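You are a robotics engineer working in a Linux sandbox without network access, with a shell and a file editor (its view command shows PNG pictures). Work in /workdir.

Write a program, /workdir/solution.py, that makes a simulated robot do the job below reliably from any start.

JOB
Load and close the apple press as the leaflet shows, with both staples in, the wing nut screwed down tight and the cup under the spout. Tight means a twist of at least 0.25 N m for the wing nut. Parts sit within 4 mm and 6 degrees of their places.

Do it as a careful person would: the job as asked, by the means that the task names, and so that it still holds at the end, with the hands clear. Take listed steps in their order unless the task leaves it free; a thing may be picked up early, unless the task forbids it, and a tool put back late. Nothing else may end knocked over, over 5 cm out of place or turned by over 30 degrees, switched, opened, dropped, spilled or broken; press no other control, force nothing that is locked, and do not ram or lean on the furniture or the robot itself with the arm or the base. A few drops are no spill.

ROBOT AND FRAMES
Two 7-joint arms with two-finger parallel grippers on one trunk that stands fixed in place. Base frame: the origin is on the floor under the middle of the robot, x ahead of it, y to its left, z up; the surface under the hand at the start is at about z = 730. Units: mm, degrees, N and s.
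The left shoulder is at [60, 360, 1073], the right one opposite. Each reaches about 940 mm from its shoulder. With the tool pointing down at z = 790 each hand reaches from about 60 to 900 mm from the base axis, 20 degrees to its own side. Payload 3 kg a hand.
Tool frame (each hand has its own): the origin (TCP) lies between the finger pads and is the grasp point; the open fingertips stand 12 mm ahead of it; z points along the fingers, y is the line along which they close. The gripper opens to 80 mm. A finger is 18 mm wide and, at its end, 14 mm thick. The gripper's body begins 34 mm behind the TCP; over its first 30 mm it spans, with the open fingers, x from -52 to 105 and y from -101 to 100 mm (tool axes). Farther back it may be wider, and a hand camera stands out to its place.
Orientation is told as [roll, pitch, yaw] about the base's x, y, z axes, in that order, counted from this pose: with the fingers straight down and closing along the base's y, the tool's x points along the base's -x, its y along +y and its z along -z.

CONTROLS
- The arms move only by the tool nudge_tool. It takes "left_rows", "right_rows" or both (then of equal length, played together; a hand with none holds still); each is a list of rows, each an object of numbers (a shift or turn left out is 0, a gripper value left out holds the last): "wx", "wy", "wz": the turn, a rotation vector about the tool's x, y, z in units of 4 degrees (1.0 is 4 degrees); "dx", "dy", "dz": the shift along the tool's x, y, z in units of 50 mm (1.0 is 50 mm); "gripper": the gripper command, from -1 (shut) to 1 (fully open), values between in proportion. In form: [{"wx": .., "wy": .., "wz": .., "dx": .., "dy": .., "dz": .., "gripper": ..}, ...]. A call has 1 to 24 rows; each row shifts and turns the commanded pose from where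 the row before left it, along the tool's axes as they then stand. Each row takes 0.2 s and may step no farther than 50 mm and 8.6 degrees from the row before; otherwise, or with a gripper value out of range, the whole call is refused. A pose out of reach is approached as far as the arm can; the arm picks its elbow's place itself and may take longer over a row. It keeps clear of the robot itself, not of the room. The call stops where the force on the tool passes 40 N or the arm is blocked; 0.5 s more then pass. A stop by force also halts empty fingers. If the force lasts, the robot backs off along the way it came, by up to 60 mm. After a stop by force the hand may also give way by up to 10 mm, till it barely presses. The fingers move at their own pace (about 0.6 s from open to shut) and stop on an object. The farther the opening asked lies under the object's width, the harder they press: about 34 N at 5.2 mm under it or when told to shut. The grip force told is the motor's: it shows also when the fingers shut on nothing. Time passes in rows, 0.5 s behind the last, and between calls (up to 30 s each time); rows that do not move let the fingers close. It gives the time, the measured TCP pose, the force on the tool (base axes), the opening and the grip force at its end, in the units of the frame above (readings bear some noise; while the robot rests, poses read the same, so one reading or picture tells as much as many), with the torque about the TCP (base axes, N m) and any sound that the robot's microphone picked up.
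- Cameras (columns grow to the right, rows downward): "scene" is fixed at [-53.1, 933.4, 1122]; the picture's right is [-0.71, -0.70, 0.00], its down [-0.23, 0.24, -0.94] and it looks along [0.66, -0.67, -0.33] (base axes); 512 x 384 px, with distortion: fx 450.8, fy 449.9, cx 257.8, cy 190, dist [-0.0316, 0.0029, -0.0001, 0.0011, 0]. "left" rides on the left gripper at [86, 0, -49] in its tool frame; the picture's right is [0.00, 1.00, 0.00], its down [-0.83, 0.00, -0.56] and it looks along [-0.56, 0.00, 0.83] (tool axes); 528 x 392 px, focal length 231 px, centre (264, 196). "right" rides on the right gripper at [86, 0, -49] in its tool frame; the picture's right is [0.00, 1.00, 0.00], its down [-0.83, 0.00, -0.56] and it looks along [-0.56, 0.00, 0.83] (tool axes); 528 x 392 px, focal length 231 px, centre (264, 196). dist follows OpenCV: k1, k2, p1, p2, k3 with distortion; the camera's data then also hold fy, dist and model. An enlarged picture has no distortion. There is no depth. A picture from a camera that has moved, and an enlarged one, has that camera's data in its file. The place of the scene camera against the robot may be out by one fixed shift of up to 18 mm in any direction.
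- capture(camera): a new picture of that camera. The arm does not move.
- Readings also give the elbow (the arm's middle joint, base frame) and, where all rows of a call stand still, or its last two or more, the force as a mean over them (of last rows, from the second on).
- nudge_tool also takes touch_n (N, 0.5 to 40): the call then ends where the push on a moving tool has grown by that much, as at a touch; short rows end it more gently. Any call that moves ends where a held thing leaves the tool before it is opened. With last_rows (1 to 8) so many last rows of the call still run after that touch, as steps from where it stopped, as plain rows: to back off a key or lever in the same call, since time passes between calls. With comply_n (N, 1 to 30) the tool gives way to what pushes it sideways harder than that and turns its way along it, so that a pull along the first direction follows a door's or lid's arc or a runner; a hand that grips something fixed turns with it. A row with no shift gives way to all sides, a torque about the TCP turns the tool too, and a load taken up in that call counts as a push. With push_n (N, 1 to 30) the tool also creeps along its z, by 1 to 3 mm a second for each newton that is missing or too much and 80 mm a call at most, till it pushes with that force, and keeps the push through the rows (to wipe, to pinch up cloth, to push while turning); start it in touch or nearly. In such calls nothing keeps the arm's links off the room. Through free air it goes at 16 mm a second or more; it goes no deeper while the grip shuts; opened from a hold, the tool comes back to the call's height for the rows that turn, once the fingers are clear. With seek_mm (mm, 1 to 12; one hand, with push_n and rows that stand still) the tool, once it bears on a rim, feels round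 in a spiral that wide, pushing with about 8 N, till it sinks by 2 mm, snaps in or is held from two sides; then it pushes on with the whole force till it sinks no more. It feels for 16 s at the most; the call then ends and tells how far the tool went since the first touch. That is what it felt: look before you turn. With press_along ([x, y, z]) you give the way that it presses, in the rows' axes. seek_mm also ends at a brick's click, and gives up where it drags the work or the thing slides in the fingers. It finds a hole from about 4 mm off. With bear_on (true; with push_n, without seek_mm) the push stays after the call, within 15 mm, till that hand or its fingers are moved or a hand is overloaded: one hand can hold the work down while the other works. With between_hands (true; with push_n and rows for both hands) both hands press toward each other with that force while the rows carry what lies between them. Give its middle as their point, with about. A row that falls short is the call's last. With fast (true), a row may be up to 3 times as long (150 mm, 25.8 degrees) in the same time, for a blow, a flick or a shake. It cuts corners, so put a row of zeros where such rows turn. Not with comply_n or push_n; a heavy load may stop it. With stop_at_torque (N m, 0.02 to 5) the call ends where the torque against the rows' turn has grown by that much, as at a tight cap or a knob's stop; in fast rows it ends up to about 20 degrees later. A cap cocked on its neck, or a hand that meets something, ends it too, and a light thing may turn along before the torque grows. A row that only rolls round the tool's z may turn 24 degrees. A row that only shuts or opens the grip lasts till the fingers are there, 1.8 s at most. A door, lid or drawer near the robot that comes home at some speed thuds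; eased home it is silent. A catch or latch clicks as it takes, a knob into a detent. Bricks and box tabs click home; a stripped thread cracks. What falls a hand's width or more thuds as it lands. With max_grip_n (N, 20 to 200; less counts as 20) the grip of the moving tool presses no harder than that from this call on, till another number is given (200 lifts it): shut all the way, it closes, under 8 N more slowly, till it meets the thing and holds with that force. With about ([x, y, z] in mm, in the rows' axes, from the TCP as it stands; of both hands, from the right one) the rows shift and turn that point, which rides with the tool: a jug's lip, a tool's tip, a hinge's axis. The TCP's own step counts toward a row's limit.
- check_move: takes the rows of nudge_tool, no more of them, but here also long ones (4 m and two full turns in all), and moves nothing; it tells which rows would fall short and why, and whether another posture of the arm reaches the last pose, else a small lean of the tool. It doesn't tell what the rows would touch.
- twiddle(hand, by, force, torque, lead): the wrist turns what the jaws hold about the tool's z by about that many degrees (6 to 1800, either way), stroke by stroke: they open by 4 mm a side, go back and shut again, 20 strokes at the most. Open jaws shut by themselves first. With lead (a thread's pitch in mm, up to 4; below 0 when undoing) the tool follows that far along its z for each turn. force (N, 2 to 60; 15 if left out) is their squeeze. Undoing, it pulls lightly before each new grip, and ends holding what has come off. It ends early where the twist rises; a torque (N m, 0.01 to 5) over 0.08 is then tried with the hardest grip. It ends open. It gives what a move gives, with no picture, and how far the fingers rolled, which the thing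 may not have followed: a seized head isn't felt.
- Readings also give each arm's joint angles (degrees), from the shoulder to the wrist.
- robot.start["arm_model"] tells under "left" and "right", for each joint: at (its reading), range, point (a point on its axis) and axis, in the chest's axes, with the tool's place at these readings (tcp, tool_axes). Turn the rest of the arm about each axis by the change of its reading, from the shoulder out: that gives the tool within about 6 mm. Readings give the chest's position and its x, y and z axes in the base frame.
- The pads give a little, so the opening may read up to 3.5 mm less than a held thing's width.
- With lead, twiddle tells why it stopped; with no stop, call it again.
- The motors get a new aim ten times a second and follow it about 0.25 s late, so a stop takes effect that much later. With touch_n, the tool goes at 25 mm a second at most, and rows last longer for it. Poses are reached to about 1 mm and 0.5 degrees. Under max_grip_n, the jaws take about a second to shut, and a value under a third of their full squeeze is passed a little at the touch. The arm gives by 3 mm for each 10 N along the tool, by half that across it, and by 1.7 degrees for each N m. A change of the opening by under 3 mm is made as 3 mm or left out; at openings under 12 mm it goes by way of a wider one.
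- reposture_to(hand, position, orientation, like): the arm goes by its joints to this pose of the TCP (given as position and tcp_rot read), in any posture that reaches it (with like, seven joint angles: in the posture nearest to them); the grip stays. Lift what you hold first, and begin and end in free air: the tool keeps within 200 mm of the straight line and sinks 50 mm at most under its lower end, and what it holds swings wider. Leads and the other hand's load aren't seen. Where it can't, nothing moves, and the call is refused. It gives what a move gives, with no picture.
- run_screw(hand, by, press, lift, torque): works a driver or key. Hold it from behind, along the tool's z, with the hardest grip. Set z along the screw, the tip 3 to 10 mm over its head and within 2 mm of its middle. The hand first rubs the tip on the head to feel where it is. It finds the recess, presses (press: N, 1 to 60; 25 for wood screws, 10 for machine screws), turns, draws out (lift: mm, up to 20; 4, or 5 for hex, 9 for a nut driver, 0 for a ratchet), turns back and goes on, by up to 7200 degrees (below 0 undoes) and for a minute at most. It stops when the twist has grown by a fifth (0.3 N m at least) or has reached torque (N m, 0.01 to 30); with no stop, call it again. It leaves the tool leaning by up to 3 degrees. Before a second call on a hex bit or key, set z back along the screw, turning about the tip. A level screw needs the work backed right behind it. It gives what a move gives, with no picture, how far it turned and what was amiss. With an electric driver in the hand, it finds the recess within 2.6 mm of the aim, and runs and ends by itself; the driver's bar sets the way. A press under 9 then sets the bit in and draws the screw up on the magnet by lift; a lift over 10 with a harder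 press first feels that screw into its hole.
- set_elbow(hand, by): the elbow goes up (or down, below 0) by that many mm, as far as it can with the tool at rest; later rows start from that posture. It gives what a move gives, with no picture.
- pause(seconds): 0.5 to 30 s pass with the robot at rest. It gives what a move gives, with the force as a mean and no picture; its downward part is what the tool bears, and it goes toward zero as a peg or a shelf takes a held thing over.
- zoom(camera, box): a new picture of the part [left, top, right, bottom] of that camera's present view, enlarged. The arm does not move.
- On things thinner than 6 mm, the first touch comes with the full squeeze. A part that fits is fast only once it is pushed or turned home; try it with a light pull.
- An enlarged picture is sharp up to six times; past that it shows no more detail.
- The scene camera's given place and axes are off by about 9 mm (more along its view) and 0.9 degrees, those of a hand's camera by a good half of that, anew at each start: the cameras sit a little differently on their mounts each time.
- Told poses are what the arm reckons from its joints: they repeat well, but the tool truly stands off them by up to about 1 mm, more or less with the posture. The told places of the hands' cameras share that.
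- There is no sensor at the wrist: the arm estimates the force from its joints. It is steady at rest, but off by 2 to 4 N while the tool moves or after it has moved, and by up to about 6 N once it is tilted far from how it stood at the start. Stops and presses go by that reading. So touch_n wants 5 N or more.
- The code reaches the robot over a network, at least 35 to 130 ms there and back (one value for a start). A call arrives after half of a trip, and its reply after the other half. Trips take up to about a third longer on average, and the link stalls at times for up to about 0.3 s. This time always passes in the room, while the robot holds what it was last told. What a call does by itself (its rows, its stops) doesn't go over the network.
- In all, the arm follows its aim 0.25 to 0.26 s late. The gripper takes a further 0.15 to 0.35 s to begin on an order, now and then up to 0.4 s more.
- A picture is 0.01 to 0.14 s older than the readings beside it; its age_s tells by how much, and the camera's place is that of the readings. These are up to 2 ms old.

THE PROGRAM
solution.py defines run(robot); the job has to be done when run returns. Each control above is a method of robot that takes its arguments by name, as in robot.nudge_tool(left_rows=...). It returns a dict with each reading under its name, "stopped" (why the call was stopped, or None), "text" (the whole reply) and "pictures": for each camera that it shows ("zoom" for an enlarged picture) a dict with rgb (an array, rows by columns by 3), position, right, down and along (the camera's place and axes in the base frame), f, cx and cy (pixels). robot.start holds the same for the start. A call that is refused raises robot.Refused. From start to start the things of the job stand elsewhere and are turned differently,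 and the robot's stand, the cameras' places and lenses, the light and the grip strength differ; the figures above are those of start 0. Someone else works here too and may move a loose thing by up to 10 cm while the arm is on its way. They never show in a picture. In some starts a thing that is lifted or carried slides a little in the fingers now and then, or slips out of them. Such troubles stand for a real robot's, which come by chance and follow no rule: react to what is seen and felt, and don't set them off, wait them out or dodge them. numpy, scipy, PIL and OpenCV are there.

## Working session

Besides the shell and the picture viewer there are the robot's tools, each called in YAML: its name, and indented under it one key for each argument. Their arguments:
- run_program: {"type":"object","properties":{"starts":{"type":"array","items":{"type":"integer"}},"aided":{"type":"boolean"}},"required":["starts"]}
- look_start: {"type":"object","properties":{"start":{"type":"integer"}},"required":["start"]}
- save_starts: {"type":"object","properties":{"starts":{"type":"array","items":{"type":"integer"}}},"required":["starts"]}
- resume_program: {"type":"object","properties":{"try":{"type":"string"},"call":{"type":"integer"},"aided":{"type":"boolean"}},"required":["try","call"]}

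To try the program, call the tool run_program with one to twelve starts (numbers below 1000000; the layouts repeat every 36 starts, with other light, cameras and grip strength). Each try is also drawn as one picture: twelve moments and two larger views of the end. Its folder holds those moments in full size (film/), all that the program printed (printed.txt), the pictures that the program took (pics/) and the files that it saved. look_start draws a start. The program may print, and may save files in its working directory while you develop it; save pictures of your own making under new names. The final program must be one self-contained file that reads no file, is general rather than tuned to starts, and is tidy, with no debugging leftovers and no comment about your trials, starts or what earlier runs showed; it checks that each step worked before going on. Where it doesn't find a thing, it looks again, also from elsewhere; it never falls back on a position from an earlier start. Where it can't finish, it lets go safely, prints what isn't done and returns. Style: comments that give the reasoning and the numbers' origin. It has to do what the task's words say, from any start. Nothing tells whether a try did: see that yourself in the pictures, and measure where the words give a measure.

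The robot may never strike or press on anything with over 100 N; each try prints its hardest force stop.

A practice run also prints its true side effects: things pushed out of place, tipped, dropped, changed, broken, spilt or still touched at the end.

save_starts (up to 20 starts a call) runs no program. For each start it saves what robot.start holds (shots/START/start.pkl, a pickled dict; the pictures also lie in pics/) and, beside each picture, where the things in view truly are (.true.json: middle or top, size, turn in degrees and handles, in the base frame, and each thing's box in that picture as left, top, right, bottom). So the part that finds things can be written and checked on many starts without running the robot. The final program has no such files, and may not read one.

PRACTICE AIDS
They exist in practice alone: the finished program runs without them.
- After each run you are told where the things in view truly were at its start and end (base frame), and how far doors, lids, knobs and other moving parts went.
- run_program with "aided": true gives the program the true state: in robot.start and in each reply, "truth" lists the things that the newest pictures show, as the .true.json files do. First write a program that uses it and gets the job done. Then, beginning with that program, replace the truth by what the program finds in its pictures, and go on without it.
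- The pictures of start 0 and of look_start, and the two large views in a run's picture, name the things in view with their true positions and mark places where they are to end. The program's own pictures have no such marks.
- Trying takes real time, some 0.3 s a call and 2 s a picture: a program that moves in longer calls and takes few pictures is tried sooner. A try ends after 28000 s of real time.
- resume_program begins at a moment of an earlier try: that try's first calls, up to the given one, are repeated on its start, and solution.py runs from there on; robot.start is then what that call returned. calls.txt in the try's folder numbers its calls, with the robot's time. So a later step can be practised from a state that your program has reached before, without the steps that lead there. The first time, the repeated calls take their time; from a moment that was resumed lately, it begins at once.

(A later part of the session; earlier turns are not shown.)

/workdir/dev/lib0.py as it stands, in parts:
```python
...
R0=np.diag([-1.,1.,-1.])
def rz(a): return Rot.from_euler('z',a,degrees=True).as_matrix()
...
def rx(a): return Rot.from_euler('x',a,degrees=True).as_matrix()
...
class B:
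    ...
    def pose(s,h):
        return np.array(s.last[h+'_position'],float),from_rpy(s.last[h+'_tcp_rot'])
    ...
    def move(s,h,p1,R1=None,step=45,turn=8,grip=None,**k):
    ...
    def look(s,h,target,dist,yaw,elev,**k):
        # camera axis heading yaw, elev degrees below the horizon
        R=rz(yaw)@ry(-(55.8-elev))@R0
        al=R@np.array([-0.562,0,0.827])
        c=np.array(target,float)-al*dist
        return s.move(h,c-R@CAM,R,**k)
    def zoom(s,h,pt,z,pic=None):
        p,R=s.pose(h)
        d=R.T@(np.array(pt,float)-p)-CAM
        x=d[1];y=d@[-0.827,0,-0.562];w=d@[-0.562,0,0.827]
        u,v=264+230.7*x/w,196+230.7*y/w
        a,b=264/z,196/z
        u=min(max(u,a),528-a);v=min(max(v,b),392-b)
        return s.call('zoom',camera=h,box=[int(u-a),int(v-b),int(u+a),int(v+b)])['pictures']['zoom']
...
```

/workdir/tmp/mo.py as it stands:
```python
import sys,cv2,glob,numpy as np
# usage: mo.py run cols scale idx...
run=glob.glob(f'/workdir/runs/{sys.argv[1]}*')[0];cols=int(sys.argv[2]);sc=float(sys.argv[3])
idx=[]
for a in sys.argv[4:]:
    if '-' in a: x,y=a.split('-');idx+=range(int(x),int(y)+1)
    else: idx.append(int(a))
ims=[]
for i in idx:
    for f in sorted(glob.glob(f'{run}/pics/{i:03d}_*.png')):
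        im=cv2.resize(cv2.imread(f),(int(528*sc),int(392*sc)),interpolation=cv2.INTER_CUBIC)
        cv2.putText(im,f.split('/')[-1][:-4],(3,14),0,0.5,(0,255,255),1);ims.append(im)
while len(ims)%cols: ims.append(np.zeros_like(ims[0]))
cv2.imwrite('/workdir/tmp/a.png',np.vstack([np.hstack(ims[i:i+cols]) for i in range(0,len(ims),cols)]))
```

run_program:
  starts: [3]
  aided: true

```text
start 3: the program ran to its end; ended at 70 s after 55 calls; force stops 0; side effects: none; picture: runs/008_start3/film.png
truly, at the start (base frame, mm): press stand middle [405.0, 205.0, 854.0], turned 171.0 degrees; basket half middle [409.0, 539.0, 774.0], turned -81.0 degrees; pomace bag middle [876.0, 292.0, 767.0], turned -150.0 degrees; press board middle [643.0, -98.0, 744.0], turned -99.0 degrees; basket staple middle [677.0, 644.0, 764.0], turned -96.0 degrees; press block middle [385.0, -64.0, 741.0], turned 169.0 degrees; press block middle [671.0, -249.0, 741.0], turned 137.0 degrees; basket half middle [594.0, 468.0, 774.0], turned -115.0 degrees; pomace bag middle [792.0, 487.0, 767.0], turned 94.0 degrees; press board middle [764.0, -52.0, 744.0], turned -88.0 degrees; basket staple middle [615.0, 651.0, 764.0], turned -96.0 degrees; press block middle [625.0, 99.0, 741.0], turned -175.0 degrees; press block middle [385.0, -220.0, 741.0], turned 164.0 degrees; thrust plate middle [551.0, -292.0, 740.0], turned 153.0 degrees; juice cup middle [590.0, 786.0, 752.0], turned 38.0 degrees; wing nut middle [769.0, -270.0, 745.0], turned -82.0 degrees
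truly, at the end (base frame, mm): press stand middle [405.0, 205.0, 854.0], turned 171.0 degrees; basket half middle [409.0, 539.0, 774.0], turned -81.0 degrees; pomace bag middle [876.0, 292.0, 767.0], turned -150.0 degrees; press board middle [643.0, -98.0, 744.0], turned -99.0 degrees; press block middle [385.0, -64.0, 741.0], turned 169.0 degrees; press block middle [671.0, -249.0, 741.0], turned 137.0 degrees; basket half middle [594.0, 468.0, 774.0], turned -115.0 degrees; pomace bag middle [792.0, 487.0, 767.0], turned 94.0 degrees; press board middle [764.0, -52.0, 744.0], turned -88.0 degrees; press block middle [625.0, 99.0, 741.0], turned -175.0 degrees; press block middle [385.0, -220.0, 741.0], turned 164.0 degrees; thrust plate middle [551.0, -292.0, 740.0], turned 153.0 degrees; juice cup middle [590.0, 786.0, 752.0], turned 38.0 degrees; wing nut middle [769.0, -270.0, 745.0], turned -82.0 degrees; staple holder middle [646.0, 647.0, 747.0], turned -96.0 degrees; leaflet middle [917.0, -128.0, 863.0], turned -90.0 degrees
0.2] [-43.2, -34.0, 84.6, 120.9, 22.4, 74.8, 118.8] [0.6, -0.4, 1.8]
13 left err [-0.5  0.1  1.2] [ 0.2 -0.1  0.1] [-27.0, -21.1, 20.0, 135.1, 7.6, 64.9, -11.3] [2.6, 0.6, 0.8]
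14 left err [-0.8  1.6 -0.5] [-0.2  0.2 -0.2] [-25.4, 28.3, 19.5, 91.2, -11.9, 91.6, -3.2] [0.6, 1.4, -0.2]
16 left err [-0.7  0.4  0.3] [0.4 0.  0. ] [-41.6, 3.8, 22.5, 130.1, -1.5, 46.2, -78.1] [1.9, -0.5, -0.3]
18 left err [ 1.3 -0.9 -0.5] [-0.1 -0.1 -0. ] [-43.0, -9.2, 29.8, 147.1, 10.4, 35.7, -21.5] [1.5, 0.3, 1.0]
20 left err [ 0.7 -0.2  0.1] [-0.4 -0.   0.4] [-43.6, -0.8, 38.6, 135.4, 0.2, 44.8, 55.3] [1.3, 1.4, 0.5]
22 left err [-26.2 -43.    0.8] [  0.1  -0.1 -62. ] [-124.9, -98.6, 72.2, 115.5, 89.6, 110.0, 118.7] [1.7, -0.3, 0.2]
24 left err [ -41.9 -217.6   78.6] [  7.8  -8.1 -91.8] [-125.1, -98.5, 72.3, 115.5, 89.5, 109.9, 118.4] [0.7, -0.2, 0.7]
26 left err [   2.  -198.3   77.6] [  11.9   -5.1 -136.1] [-125.2, -98.5, 72.4, 115.5, 89.6, 109.8, 118.9] [1.1, -0.2, 0.9]
28 left err [-0.2 -1.2  0.3] [-0.  -0.2 -0.6] [-138.0, -76.9, 93.5, 117.8, 90.8, 78.3, -77.1] [2.9, 0.8, 0.2]
30 left err [-11.8   1.5  -2.1] [-0.1 -4.3  0.5] [-163.6, -83.9, 92.6, 64.5, 64.5, 106.8, -50.4] [-0.4, 1.7, -0.2]
32 left err [ 0.5 -1.1  0.7] [ 0.  -0.2 -0.5] [-149.5, -74.3, 98.1, 79.9, 78.7, 86.7, -108.4] [3.1, 1.7, 2.1]
34 left err [0.4 0.6 0.7] [-0.1 -0.2  0.4] [-131.3, -76.0, 93.1, 98.8, 81.2, 81.0, -49.2] [2.2, 0.1, 1.6]
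36 left err [-40.5   0.4  -6.1] [  0.1 -13.2   0.1] [-163.5, -81.9, 91.4, 42.6, 76.0, 109.3, -27.8] [0.7, 0.8, 0.6]
38 left err [-0.4 -0.5  0.3] [-0.3 -0.2  0.1] [-129.7, -83.8, 88.7, 89.0, 82.0, 86.0, 21.3] [-0.3, 2.4, -0.3]
40 left err [ 0.7 -0.1  2.6] [-0.  -0.  -0.4] [-158.6, -80.3, 94.9, 108.7, 93.2, 81.8, -88.3] [1.2, 0.2, 1.0]
42 left err [-55.2   0.1  -5.5] [  0.4 -23.3  -0. ] [-163.6, -87.3, 90.6, 91.4, 81.6, 90.5, -74.9] [0.7, 2.7, 0.1]
44 right err [-0.1 -1.1  0.9] [-0.1 -0.   0.1] [17.6, 18.1, 9.2, 129.5, -19.1, 24.2, 42.9] [-0.2, 0.3, 0.1]
46 right err [ 0.1  0.7 -0.2] [0.3 0.1 0.1] [11.1, 53.0, 14.9, 62.9, -0.6, 92.3, 23.0] [-0.3, -0.3, -0.7]
48 right err [-1.1 -0.3 -0.1] [-0.  -0.2 -0.1] [-0.9, -1.3, 9.5, 159.5, -7.4, 11.0, 15.8] [1.2, -0.2, 0.2]
50 right err [ 0.9  1.2 -0.1] [0.1 0.2 0.1] [-1.2, 26.5, 8.4, 106.9, -0.1, 76.1, 7.2] [-1.0, 0.2, -0.7]
52 right err [-0.6 -0.9  0. ] [-0.1 -0.  -0. ] [2.9, 26.0, 5.2, 115.9, -8.2, 27.8, 14.3] [0.1, -0.9, -0.4]
54 right err [-20.9   0.3  -3.8] [-0.2 -8.2 -0.2] [4.2, 66.7, 6.4, 35.9, -3.2, 98.4, 8.1] [-0.4, 0.8, -0.4]
```

```bash
cd /workdir; python3 tmp/mo.py 008 3 1.25 4 6 8 10 12 15 17 19 21; cp tmp/a.png tmp/b.png;  python3 tmp/mo.py 008 4 0.95 29 31 33 35 37 39 41 43 45 47 49 51 53 55; head -12 runs/008*/printed.txt
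```

```text
1 right err [0.1 0.3 0.1] [0. 0. 0.] [-0.3, -19.6, -4.5, 135.1, -1.7, 64.5, -3.8] [0.0, -0.7, -0.5]
2 left err [-0.3  0.4 -0.3] [-0.1 -0.1 -0.1] [11.0, -21.0, -3.0, 129.1, -0.9, 71.6, 8.5] [-0.1, 1.3, 1.2]
3 left err [ 0.8  0.1 -0. ] [ 0.1 -0.1  0.3] [15.8, -12.7, 2.4, 122.7, 9.3, 97.8, 17.3] [0.3, 0.7, 0.1]
5 left err [ 0.1 -0.1  0.5] [-0.2  0.1 -0.3] [20.9, -57.5, -12.6, 161.1, -10.2, 75.5, -43.8] [0.4, 1.0, 0.5]
7 left err [-0.7  0.4  0. ] [ 0.1  0.3 -0.2] [29.0, -45.4, -43.8, 154.5, -15.5, 64.3, -87.6] [1.1, -0.5, -1.6]
9 left err [ 1.3 -0.8 -0.9] [ 0.2 -0.5  0.4] [6.8, -37.1, 35.5, 144.8, 20.8, 68.0, 88.7] [1.4, 2.7, 0.5]
11 left err [-0.4 -0.9 -0.1] [-0.2  0.2 -0.2] [-43.2, -34.0, 84.6, 120.9, 22.4, 74.8, 118.8] [0.6, -0.4, 1.8]
13 left err [-0.5  0.1  1.2] [ 0.2 -0.1  0.1] [-27.0, -21.1, 20.0, 135.1, 7.6, 64.9, -11.3] [2.6, 0.6, 0.8]
14 left err [-0.8  1.6 -0.5] [-0.2  0.2 -0.2] [-25.4, 28.3, 19.5, 91.2, -11.9, 91.6, -3.2] [0.6, 1.4, -0.2]
16 left err [-0.7  0.4  0.3] [0.4 0.  0. ] [-41.6, 3.8, 22.5, 130.1, -1.5, 46.2, -78.1] [1.9, -0.5, -0.3]
18 left err [ 1.3 -0.9 -0.5] [-0.1 -0.1 -0. ] [-43.0, -9.2, 29.8, 147.1, 10.4, 35.7, -21.5] [1.5, 0.3, 1.0]
20 left err [ 0.7 -0.2  0.1] [-0.4 -0.   0.4] [-43.6, -0.8, 38.6, 135.4, 0.2, 44.8, 55.3] [1.3, 1.4, 0.5]
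```

View /workdir/tmp/b.png

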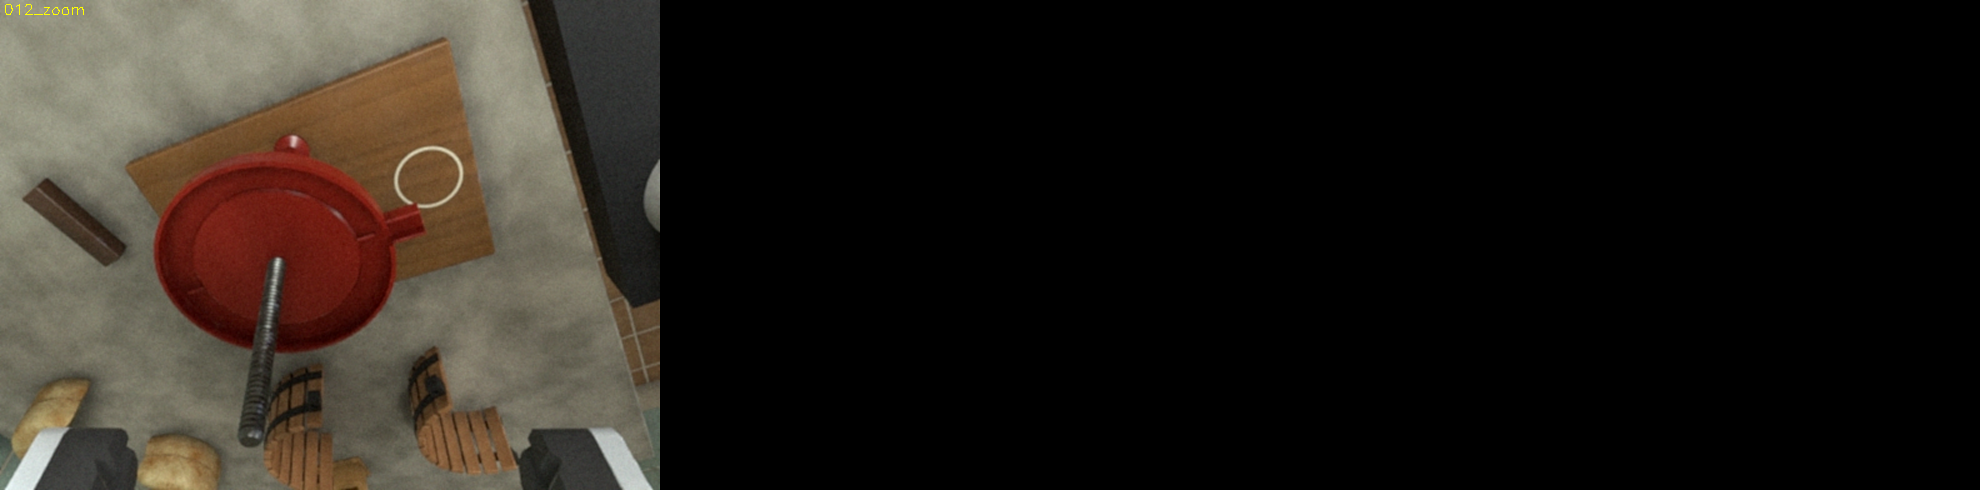

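View /workdir/tmp/a.png

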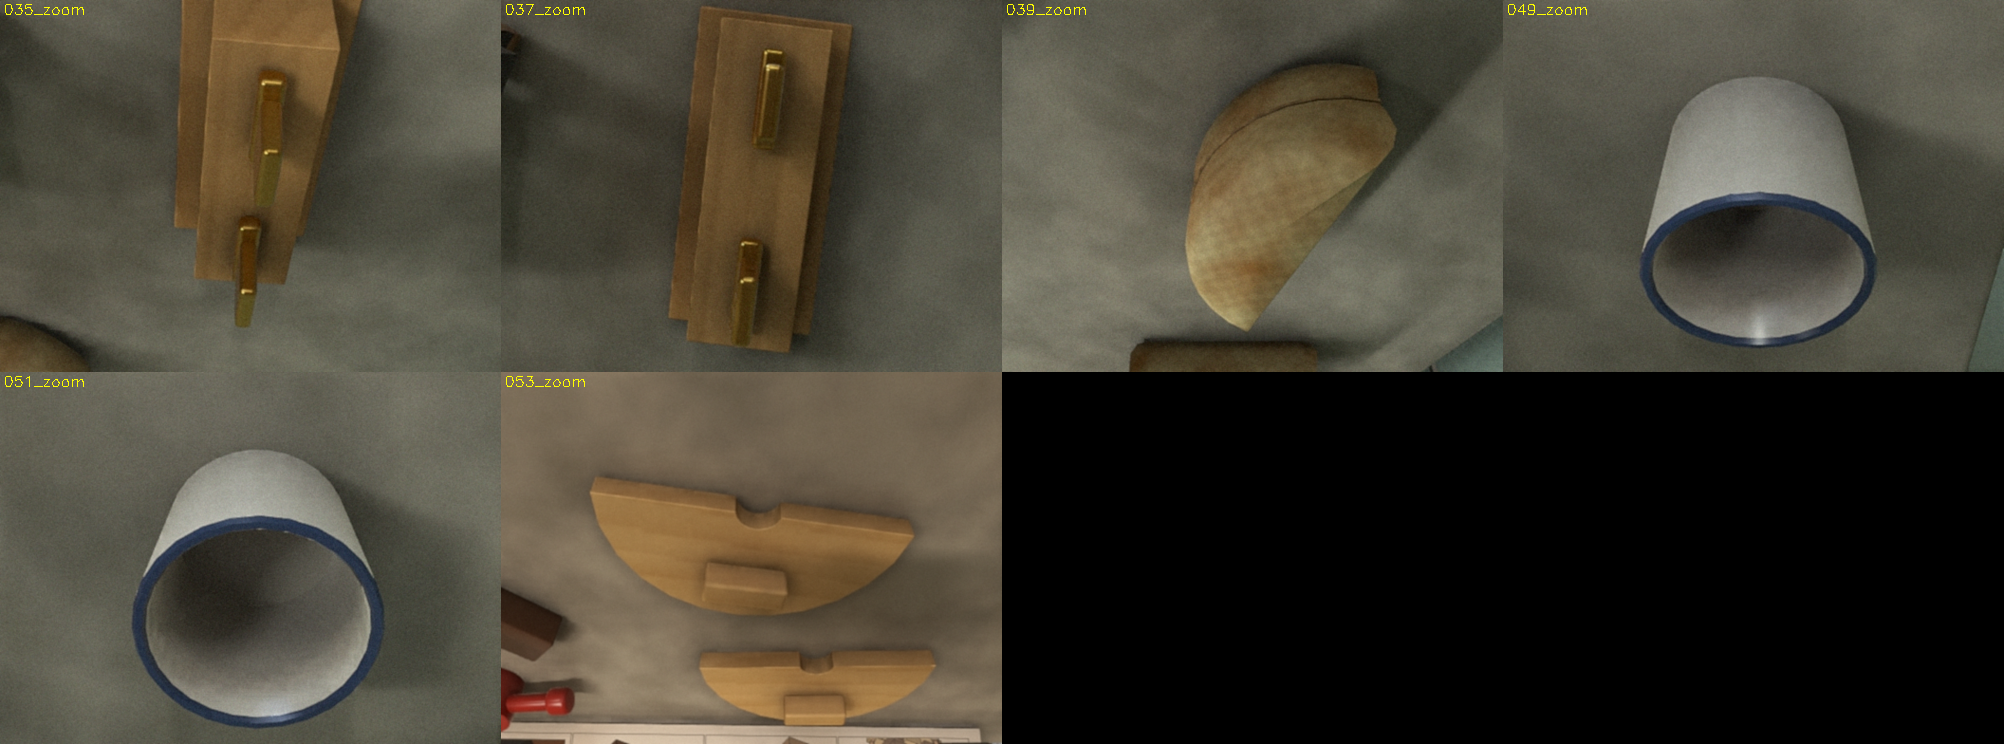

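```bash
cd /workdir; ls runs/008*/pics/*.png | xargs -n1 basename | tr '\n' ' '; head -20 runs/008*/calls.txt
```

```text
000_left.png 000_right.png 000_scene.png 005_zoom.png 007_zoom.png 009_zoom.png 012_zoom.png 014_zoom.png 018_zoom.png 020_zoom.png 023_zoom.png 025_zoom.png 028_zoom.png 030_zoom.png 032_zoom.png 035_zoom.png 037_zoom.png 039_zoom.png 042_zoom.png 044_zoom.png 046_zoom.png 049_zoom.png 051_zoom.png 053_zoom.png 056_zoom.png 058_zoom.png 060_zoom.png 063_zoom.png 065_zoom.png 1 2.1 s nudge_tool
2 3.7 s nudge_tool
3 5.2 s nudge_tool
4 5.3 s zoom
5 7.6 s nudge_tool
6 7.7 s zoom
7 9.3 s nudge_tool
8 9.3 s zoom
9 13.7 s nudge_tool
10 13.8 s zoom
11 15.5 s nudge_tool
12 15.6 s zoom
13 19.3 s nudge_tool
14 21.6 s nudge_tool
15 21.7 s zoom
16 24.1 s nudge_tool
17 24.1 s zoom
18 27.1 s nudge_tool
19 27.1 s zoom
20 29.3 s nudge_tool
```

```bash
cd /workdir; python3 tmp/mo.py 008 3 1.25 5 7 9 14 18 20 23 25 28; cp tmp/a.png tmp/b.png;  python3 tmp/mo.py 008 4 0.95 30 32 42 44 46 56 58 60 63 65
```

```text
(no output)
```

View /workdir/tmp/b.png

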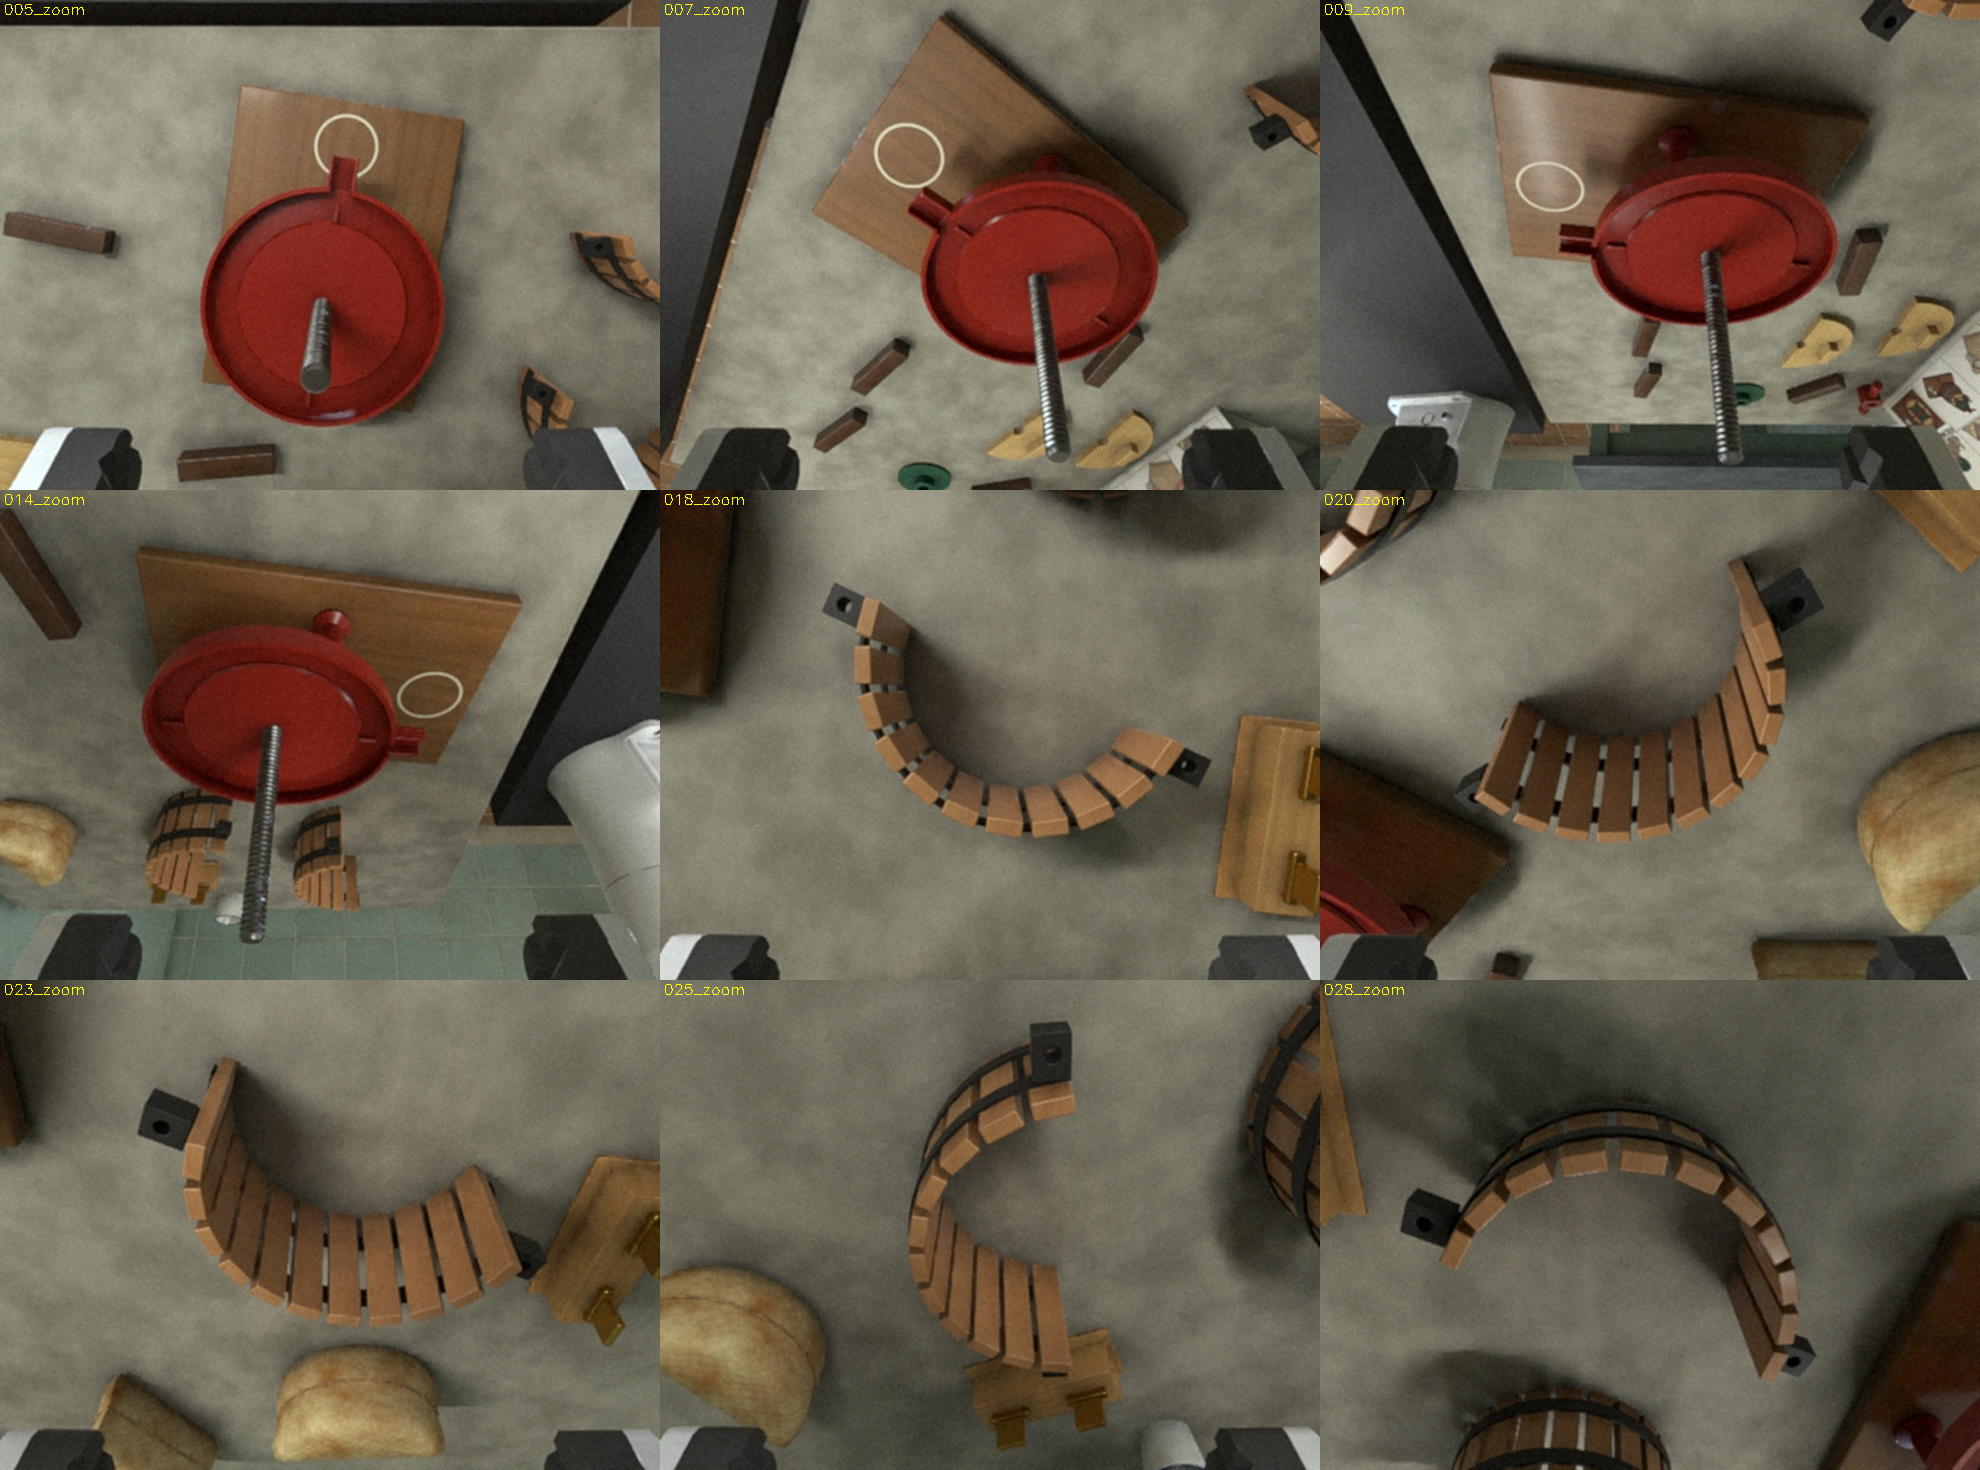

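View /workdir/tmp/a.png

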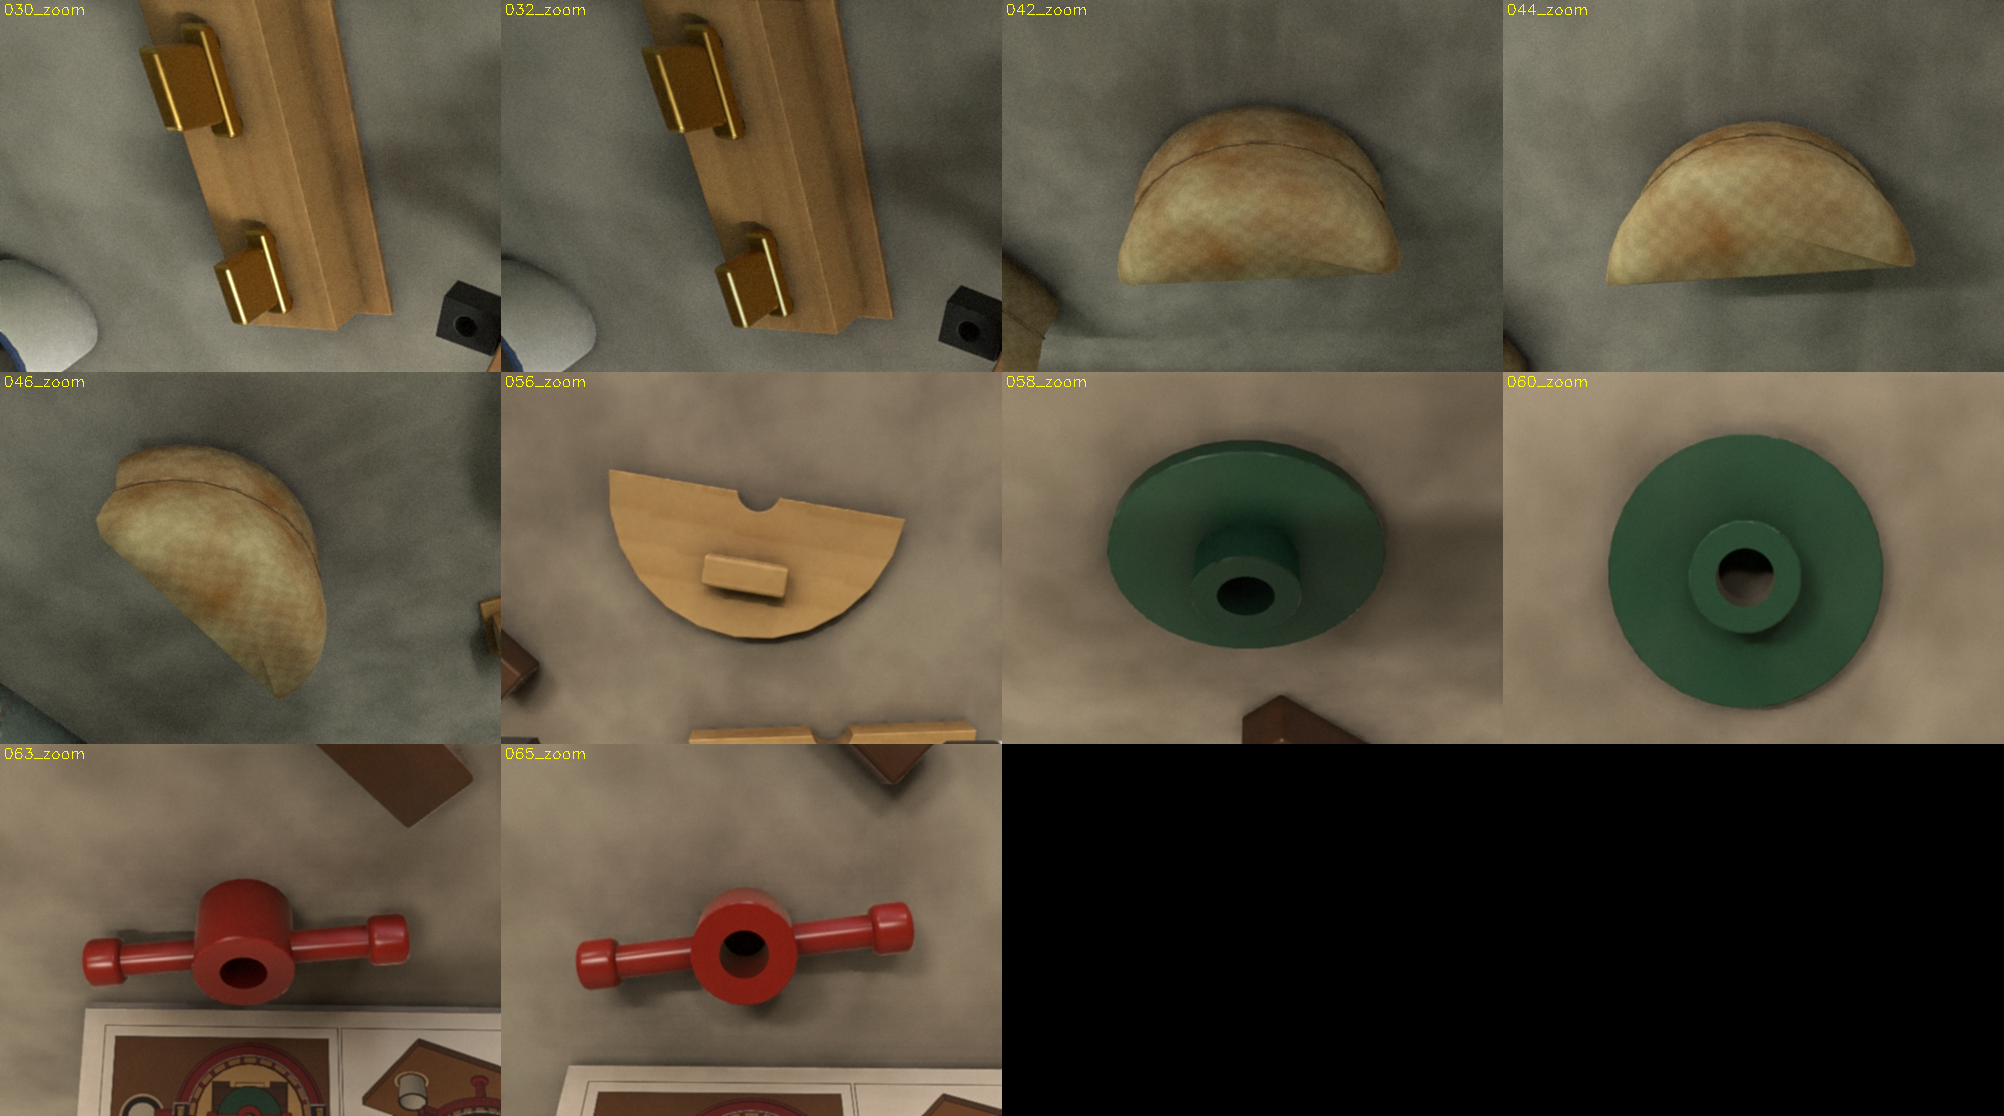

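```bash
cd /workdir; cat > tmp/stat.py <<'E'
import pickle,numpy as np,json
L={}
for i in range(36):
    th={}
    for c in ('scene','left','right'):
        for t in json.load(open(f'shots/{i}/pics/000_{c}.true.json'))['things']:
            th[(t['name'],tuple(t['centre']))]=t
    L[i]=list(th.values())
    s=[t for t in L[i] if t['name']=='press stand'][0]
    a=np.radians(s['yaw']);c=np.array(s['centre'][:2])-40*np.array([np.cos(a),np.sin(a)])
    f=lambda n:' '.join(f"({t['centre'][0]:.0f},{t['centre'][1]:.0f},{t['yaw']:.0f})" for t in L[i] if t['name']==n)
    print(i,len(L[i]),'screw',c.round(),s['yaw'],s['foot_top_z'][0],'dR %.0f'%np.hypot(*(c-[60,-360])),'nut',f('wing nut'),'bag',f('pomace bag'),'bas',f('basket half'))
pickle.dump(L,open('tmp/layouts.pkl','wb'))
for n in sorted({t['name'] for l in L.values() for t in l}):
    a=np.array([t['centre'][:2]+[t['yaw']] for l in L.values() for t in l if t['name']==n])
    sz={tuple(t['size']) for l in L.values() for t in l if t['name']==n}
    dl=np.hypot(a[:,0]-60,a[:,1]-360);dr=np.hypot(a[:,0]-60,a[:,1]+360)
    print(n,len(a),a.min(0),a.max(0),sz,'dl',dl.min().round(),dl.max().round(),'dr',dr.min().round(),dr.max().round())
E
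python3 tmp/stat.py
cat > dev/e1.py <<'E'
def run(robot):
    b=B(robot)
    P=np.array([560.,-120,1020])
    b.move('right',P,R0)
    b.move('left',[560,350,1100],R0)
    b.look('left',P+[0,0,60],400,-90,5)
    pics=[]
    for yaw in (0,45,90,180):
        b.move('right',P,rz(yaw)@R0)
        pics.append((b.zoom('left',P+[0,0,70],2.4),b.pose('right'),b.pose('left'),b.last['right_grip_width']))
    b.move('right',P,rz(90)@R0,grip=-1)
    pics.append((b.zoom('left',P+[0,0,30],5),b.pose('right'),b.pose('left'),b.last['right_grip_width']))
    b.move('right',P+[0,0,60],rx(80)@rz(90)@R0,grip=1)
    pics.append((b.zoom('left',P+[0,0,60],2.4),b.pose('right'),b.pose('left'),b.last['right_grip_width']))
    pickle.dump(pics,open('grip.pkl','wb'))
E
cat dev/lib0.py dev/e1.py > solution.py
```

```text
0 16 screw [592. 179.] -92.0 730.0 dR 758 nut (647,-375,-33) bag (857,457,-70) (652,436,105) bas (393,391,170) (858,221,-102)
1 16 screw [661. 275.] 170.0 730.0 dR 875 nut (755,-141,-64) bag (738,524,-86) (848,700,-62) bas (358,509,-170) (592,578,-100)
2 16 screw [686. 154.] 179.0 730.0 dR 810 nut (765,-281,69) bag (787,400,-32) (896,547,178) bas (436,598,-107) (601,457,-80)
3 16 screw [445. 199.] 171.0 730.0 dR 678 nut (769,-270,-82) bag (876,292,-150) (792,487,94) bas (409,539,-81) (594,468,-115)
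4 16 screw [538.  89.] -8.0 730.0 dR 656 nut (619,-470,175) bag (847,301,-122) (884,513,-14) bas (476,340,-44) (693,336,-88)
5 16 screw [552. 322.] -87.0 730.0 dR 841 nut (804,-211,-74) bag (838,520,18) (826,705,-97) bas (339,667,100) (641,588,-103)
6 16 screw [472. 161.] -175.0 730.0 dR 665 nut (743,-234,-108) bag (822,455,-177) (772,578,-127) bas (487,496,102) (643,443,-87)
7 16 screw [585. 175.] -90.0 730.0 dR 750 nut (766,-333,120) bag (773,344,75) (832,595,-31) bas (378,217,-103) (564,418,-66)
8 16 screw [596. 153.] 94.0 730.0 dR 742 nut (730,-235,112) bag (919,243,151) (793,603,-17) bas (352,468,-164) (593,485,-85)
9 16 screw [623. 279.] -88.0 730.0 dR 851 nut (758,-300,-57) bag (833,381,90) (774,606,76) bas (387,500,-114) (582,537,-85)
10 16 screw [526. 258.] -6.0 730.0 dR 774 nut (818,-202,-93) bag (866,421,8) (855,655,-47) bas (447,475,-176) (554,601,-8)
11 16 screw [585. 117.] -90.0 730.0 dR 709 nut (735,-351,-92) bag (772,131,97) (810,457,97) bas (331,348,-73) (584,374,-98)
12 16 screw [502. 220.] -88.0 730.0 dR 729 nut (780,-231,-82) bag (797,346,-152) (791,676,23) bas (407,496,-111) (618,496,-81)
13 16 screw [532. 279.] -172.0 730.0 dR 794 nut (809,-188,-85) bag (833,315,3) (858,569,107) bas (467,490,7) (702,532,92)
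14 16 screw [613. 241.] -90.0 730.0 dR 817 nut (748,-266,-79) bag (853,317,138) (826,575,154) bas (457,495,56) (624,488,-94)
15 16 screw [637. 104.] -172.0 730.0 dR 740 nut (805,-368,-86) bag (879,299,-108) (820,498,-171) bas (577,390,-96) (683,380,-90)
16 16 screw [453. 192.] -4.0 730.0 dR 677 nut (795,-236,99) bag (864,296,133) (781,676,-95) bas (391,553,-61) (653,444,-98)
17 16 screw [480. 113.] -175.0 730.0 dR 633 nut (654,-340,-61) bag (782,223,82) (869,540,123) bas (451,367,-136) (630,371,-98)
18 16 screw [585. 275.] -90.0 730.0 dR 824 nut (756,-210,-100) bag (839,305,163) (808,593,-108) bas (424,526,-10) (676,551,-91)
19 16 screw [630. 254.] -168.0 730.0 dR 838 nut (760,-285,-99) bag (811,517,7) (829,657,-44) bas (479,515,-155) (865,292,-95)
20 15 screw [397. 154.] -16.0 730.0 dR 614 nut (766,-354,-70) bag (775,429,0) (864,561,-157) bas (454,382,-7) (748,163,-134)
21 16 screw [479. 257.] 170.0 730.0 dR 746 nut (555,-143,-106) bag (814,248,178) (841,671,17) bas (569,533,94) (811,434,152)
22 16 screw [585. 126.] -89.0 730.0 dR 716 nut (763,-390,-82) bag (787,333,-172) (930,490,134) bas (408,397,130) (837,122,-104)
23 16 screw [678. 191.] -175.0 730.0 dR 828 nut (760,-254,-69) bag (704,371,178) (765,683,-105) bas (433,437,170) (834,489,11)
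24 16 screw [629. 250.] 3.0 730.0 dR 834 nut (762,-250,-88) bag (929,368,102) (694,819,-1) bas (451,540,98) (732,521,-98)
25 16 screw [605. 246.] -89.0 730.0 dR 815 nut (555,-297,34) bag (851,289,164) (867,578,-147) bas (374,234,-79) (623,492,-87)
26 16 screw [588. 327.] -88.0 730.0 dR 866 nut (700,-213,117) bag (795,444,72) (836,628,167) bas (405,585,-154) (599,575,-94)
27 16 screw [591. 189.] 94.0 730.0 dR 764 nut (369,-58,-147) bag (806,281,-108) (796,487,-75) bas (399,474,-177) (684,538,-88)
28 16 screw [598. 283.] -93.0 730.0 dR 838 nut (743,-326,-4) bag (787,293,99) (845,530,-105) bas (390,707,-119) (659,523,-87)
29 16 screw [635. 125.] -90.0 730.0 dR 752 nut (802,-433,-88) bag (869,120,97) (855,513,178) bas (411,443,127) (615,360,-92)
30 16 screw [420. 175.] 7.0 730.0 dR 645 nut (687,-304,14) bag (834,356,97) (741,395,89) bas (630,764,-4) (639,473,-90)
31 16 screw [565. 203.] 2.0 730.0 dR 756 nut (699,-251,-157) bag (805,423,-149) (827,567,-154) bas (512,505,103) (661,520,-83)
32 15 screw [546. 146.] 2.0 730.0 dR 701 nut (766,-370,89) bag (410,348,-3) (786,519,-136) bas (316,441,-2) (624,430,-73)
33 16 screw [673. 222.] -88.0 730.0 dR 845 nut (684,-348,-127) bag (914,257,33) (882,682,167) bas (425,366,13) (744,473,-90)
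34 16 screw [624. 241.] -93.0 730.0 dR 824 nut (624,-208,-9) bag (879,312,-79) (877,545,-121) bas (375,476,-40) (619,491,70)
35 16 screw [616. 186.] -89.0 730.0 dR 779 nut (757,-308,-90) bag (832,312,79) (885,624,91) bas (553,434,-93) (401,169,-99)
basket half 72 [ 316.  122. -177.] [865. 764. 170.] {(208.0, 81.0, 88.0)} dl 269.0 813.0 dr 629.0 1260.0
basket staple 71 [ 460.  487. -121.] [800. 808. -58.] {(8.0, 32.0, 60.0)} dl 489.0 816.0 dr 985.0 1324.0
juice cup 35 [ 309.  251. -170.] [860. 860. 168.] {(54.0, 51.0, 44.0)} dl 263.0 814.0 dr 693.0 1330.0
pomace bag 72 [ 410.  120. -177.] [930. 819. 178.] {(140.0, 57.0, 74.0)} dl 350.0 883.0 dr 790.0 1339.0
press block 144 [ 272. -480. -180.] [760. 311. 176.] {(24.0, 100.0, 22.0)} dl 279.0 995.0 dr 314.0 912.0
press board 72 [ 569. -213. -123.] [807. 250.  17.] {(147.0, 71.0, 28.0)} dl 661.0 923.0 dr 561.0 963.0
press stand 36 [ 405.   77. -175.] [674. 287. 179.] {(300.0, 220.0, 248.0)} dl 378.0 639.0 dr 604.0 863.0
thrust plate 36 [ 377. -442. -157.] [770.  66. 178.] {(88.0, 88.0, 20.0)} dl 551.0 998.0 dr 393.0 743.0
wing nut 36 [ 369. -470. -157.] [818. -58. 175.] {(116.0, 36.0, 30.0)} dl 520.0 1086.0 dr 432.0 774.0
```

run_program:
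  starts: [3]
  aided: true

```text
start 3: the program ran to its end; ended at 21 s after 15 calls; force stops 0; side effects: none; picture: runs/009_start3/film.png
truly, at the start (base frame, mm): press stand middle [405.0, 205.0, 854.0], turned 171.0 degrees; basket half middle [409.0, 539.0, 774.0], turned -81.0 degrees; pomace bag middle [876.0, 292.0, 767.0], turned -150.0 degrees; press board middle [643.0, -98.0, 744.0], turned -99.0 degrees; basket staple middle [677.0, 644.0, 764.0], turned -96.0 degrees; press block middle [385.0, -64.0, 741.0], turned 169.0 degrees; press block middle [671.0, -249.0, 741.0], turned 137.0 degrees; basket half middle [594.0, 468.0, 774.0], turned -115.0 degrees; pomace bag middle [792.0, 487.0, 767.0], turned 94.0 degrees; press board middle [764.0, -52.0, 744.0], turned -88.0 degrees; basket staple middle [615.0, 651.0, 764.0], turned -96.0 degrees; press block middle [625.0, 99.0, 741.0], turned -175.0 degrees; press block middle [385.0, -220.0, 741.0], turned 164.0 degrees; thrust plate middle [551.0, -292.0, 740.0], turned 153.0 degrees; juice cup middle [590.0, 786.0, 752.0], turned 38.0 degrees; wing nut middle [769.0, -270.0, 745.0], turned -82.0 degrees
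truly, at the end (base frame, mm): press stand middle [405.0, 205.0, 854.0], turned 171.0 degrees; basket half middle [409.0, 539.0, 774.0], turned -81.0 degrees; pomace bag middle [876.0, 292.0, 767.0], turned -150.0 degrees; press board middle [643.0, -98.0, 744.0], turned -99.0 degrees; basket staple middle [677.0, 644.0, 764.0], turned -96.0 degrees; press block middle [385.0, -64.0, 741.0], turned 169.0 degrees; press block middle [671.0, -249.0, 741.0], turned 137.0 degrees; basket half middle [594.0, 468.0, 774.0], turned -115.0 degrees; pomace bag middle [792.0, 487.0, 767.0], turned 94.0 degrees; press board middle [764.0, -52.0, 744.0], turned -88.0 degrees; press block middle [625.0, 99.0, 741.0], turned -175.0 degrees; press block middle [385.0, -220.0, 741.0], turned 164.0 degrees; thrust plate middle [551.0, -292.0, 740.0], turned 153.0 degrees; juice cup middle [590.0, 786.0, 752.0], turned 38.0 degrees; wing nut middle [769.0, -270.0, 745.0], turned -82.0 degrees; leaflet middle [917.0, -128.0, 863.0], turned -90.0 degrees
1 right err [-0.3 -0.3  0.6] [-0.2  0.1  0. ] [12.7, 4.4, 13.1, 121.0, -1.4, 54.9, 26.6] [0.4, -0.6, 0.0]
2 left err [ 0.4 -0.9 -0.4] [ 0.  -0.1  0.1] [7.3, -9.4, -5.8, 125.0, -1.0, 64.2, 2.1] [1.6, 0.7, -0.1]
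3 left err [-0.5  1.  -0.1] [-0.2  0.  -0.1] [27.8, -9.0, -22.3, 124.7, 52.1, 68.4, -107.0] [-0.1, 1.9, -0.3]
4 right err [-0.3  0.   0.1] [0. 0. 0.] [12.7, 4.3, 13.2, 121.2, -1.2, 54.6, 26.5] [0.6, -0.5, -1.5]
6 right err [0.6 0.3 0.3] [ 0.1  0.1 -0. ] [11.2, 4.5, 14.6, 120.9, -1.3, 54.8, -18.5] [-0.1, -0.2, -1.0]
8 right err [-0.1 -0.4  0.1] [-0.1  0.1  0.2] [9.7, 4.4, 16.2, 121.1, -1.5, 54.8, -63.5] [0.1, -0.4, 0.4]
10 right err [-0.2 -0.3 -0.1] [-0.2 -0.2 -0. ] [6.6, 4.4, 19.4, 121.3, -2.1, 54.5, -152.9] [0.4, 0.2, -0.7]
12 right err [-0.7 -0.8 -0.3] [ 0.1 -0.  -0.4] [9.7, 4.3, 16.1, 121.3, -1.3, 54.5, -63.0] [-0.5, -0.4, 0.0]
14 right err [ 0.7 -0.5  0.8] [ 0.1 -0.3  0.3] [-1.2, 4.3, 7.3, 129.6, 86.5, 78.6, -133.3] [-2.7, -1.9, -1.0]
```

```bash
cd /workdir; ls runs/009*; python3 tmp/mo.py 009 3 1.25 1-40
```

```text
calls.txt
film
film.png
grip.pkl
pics
printed.txt
solution.py
```

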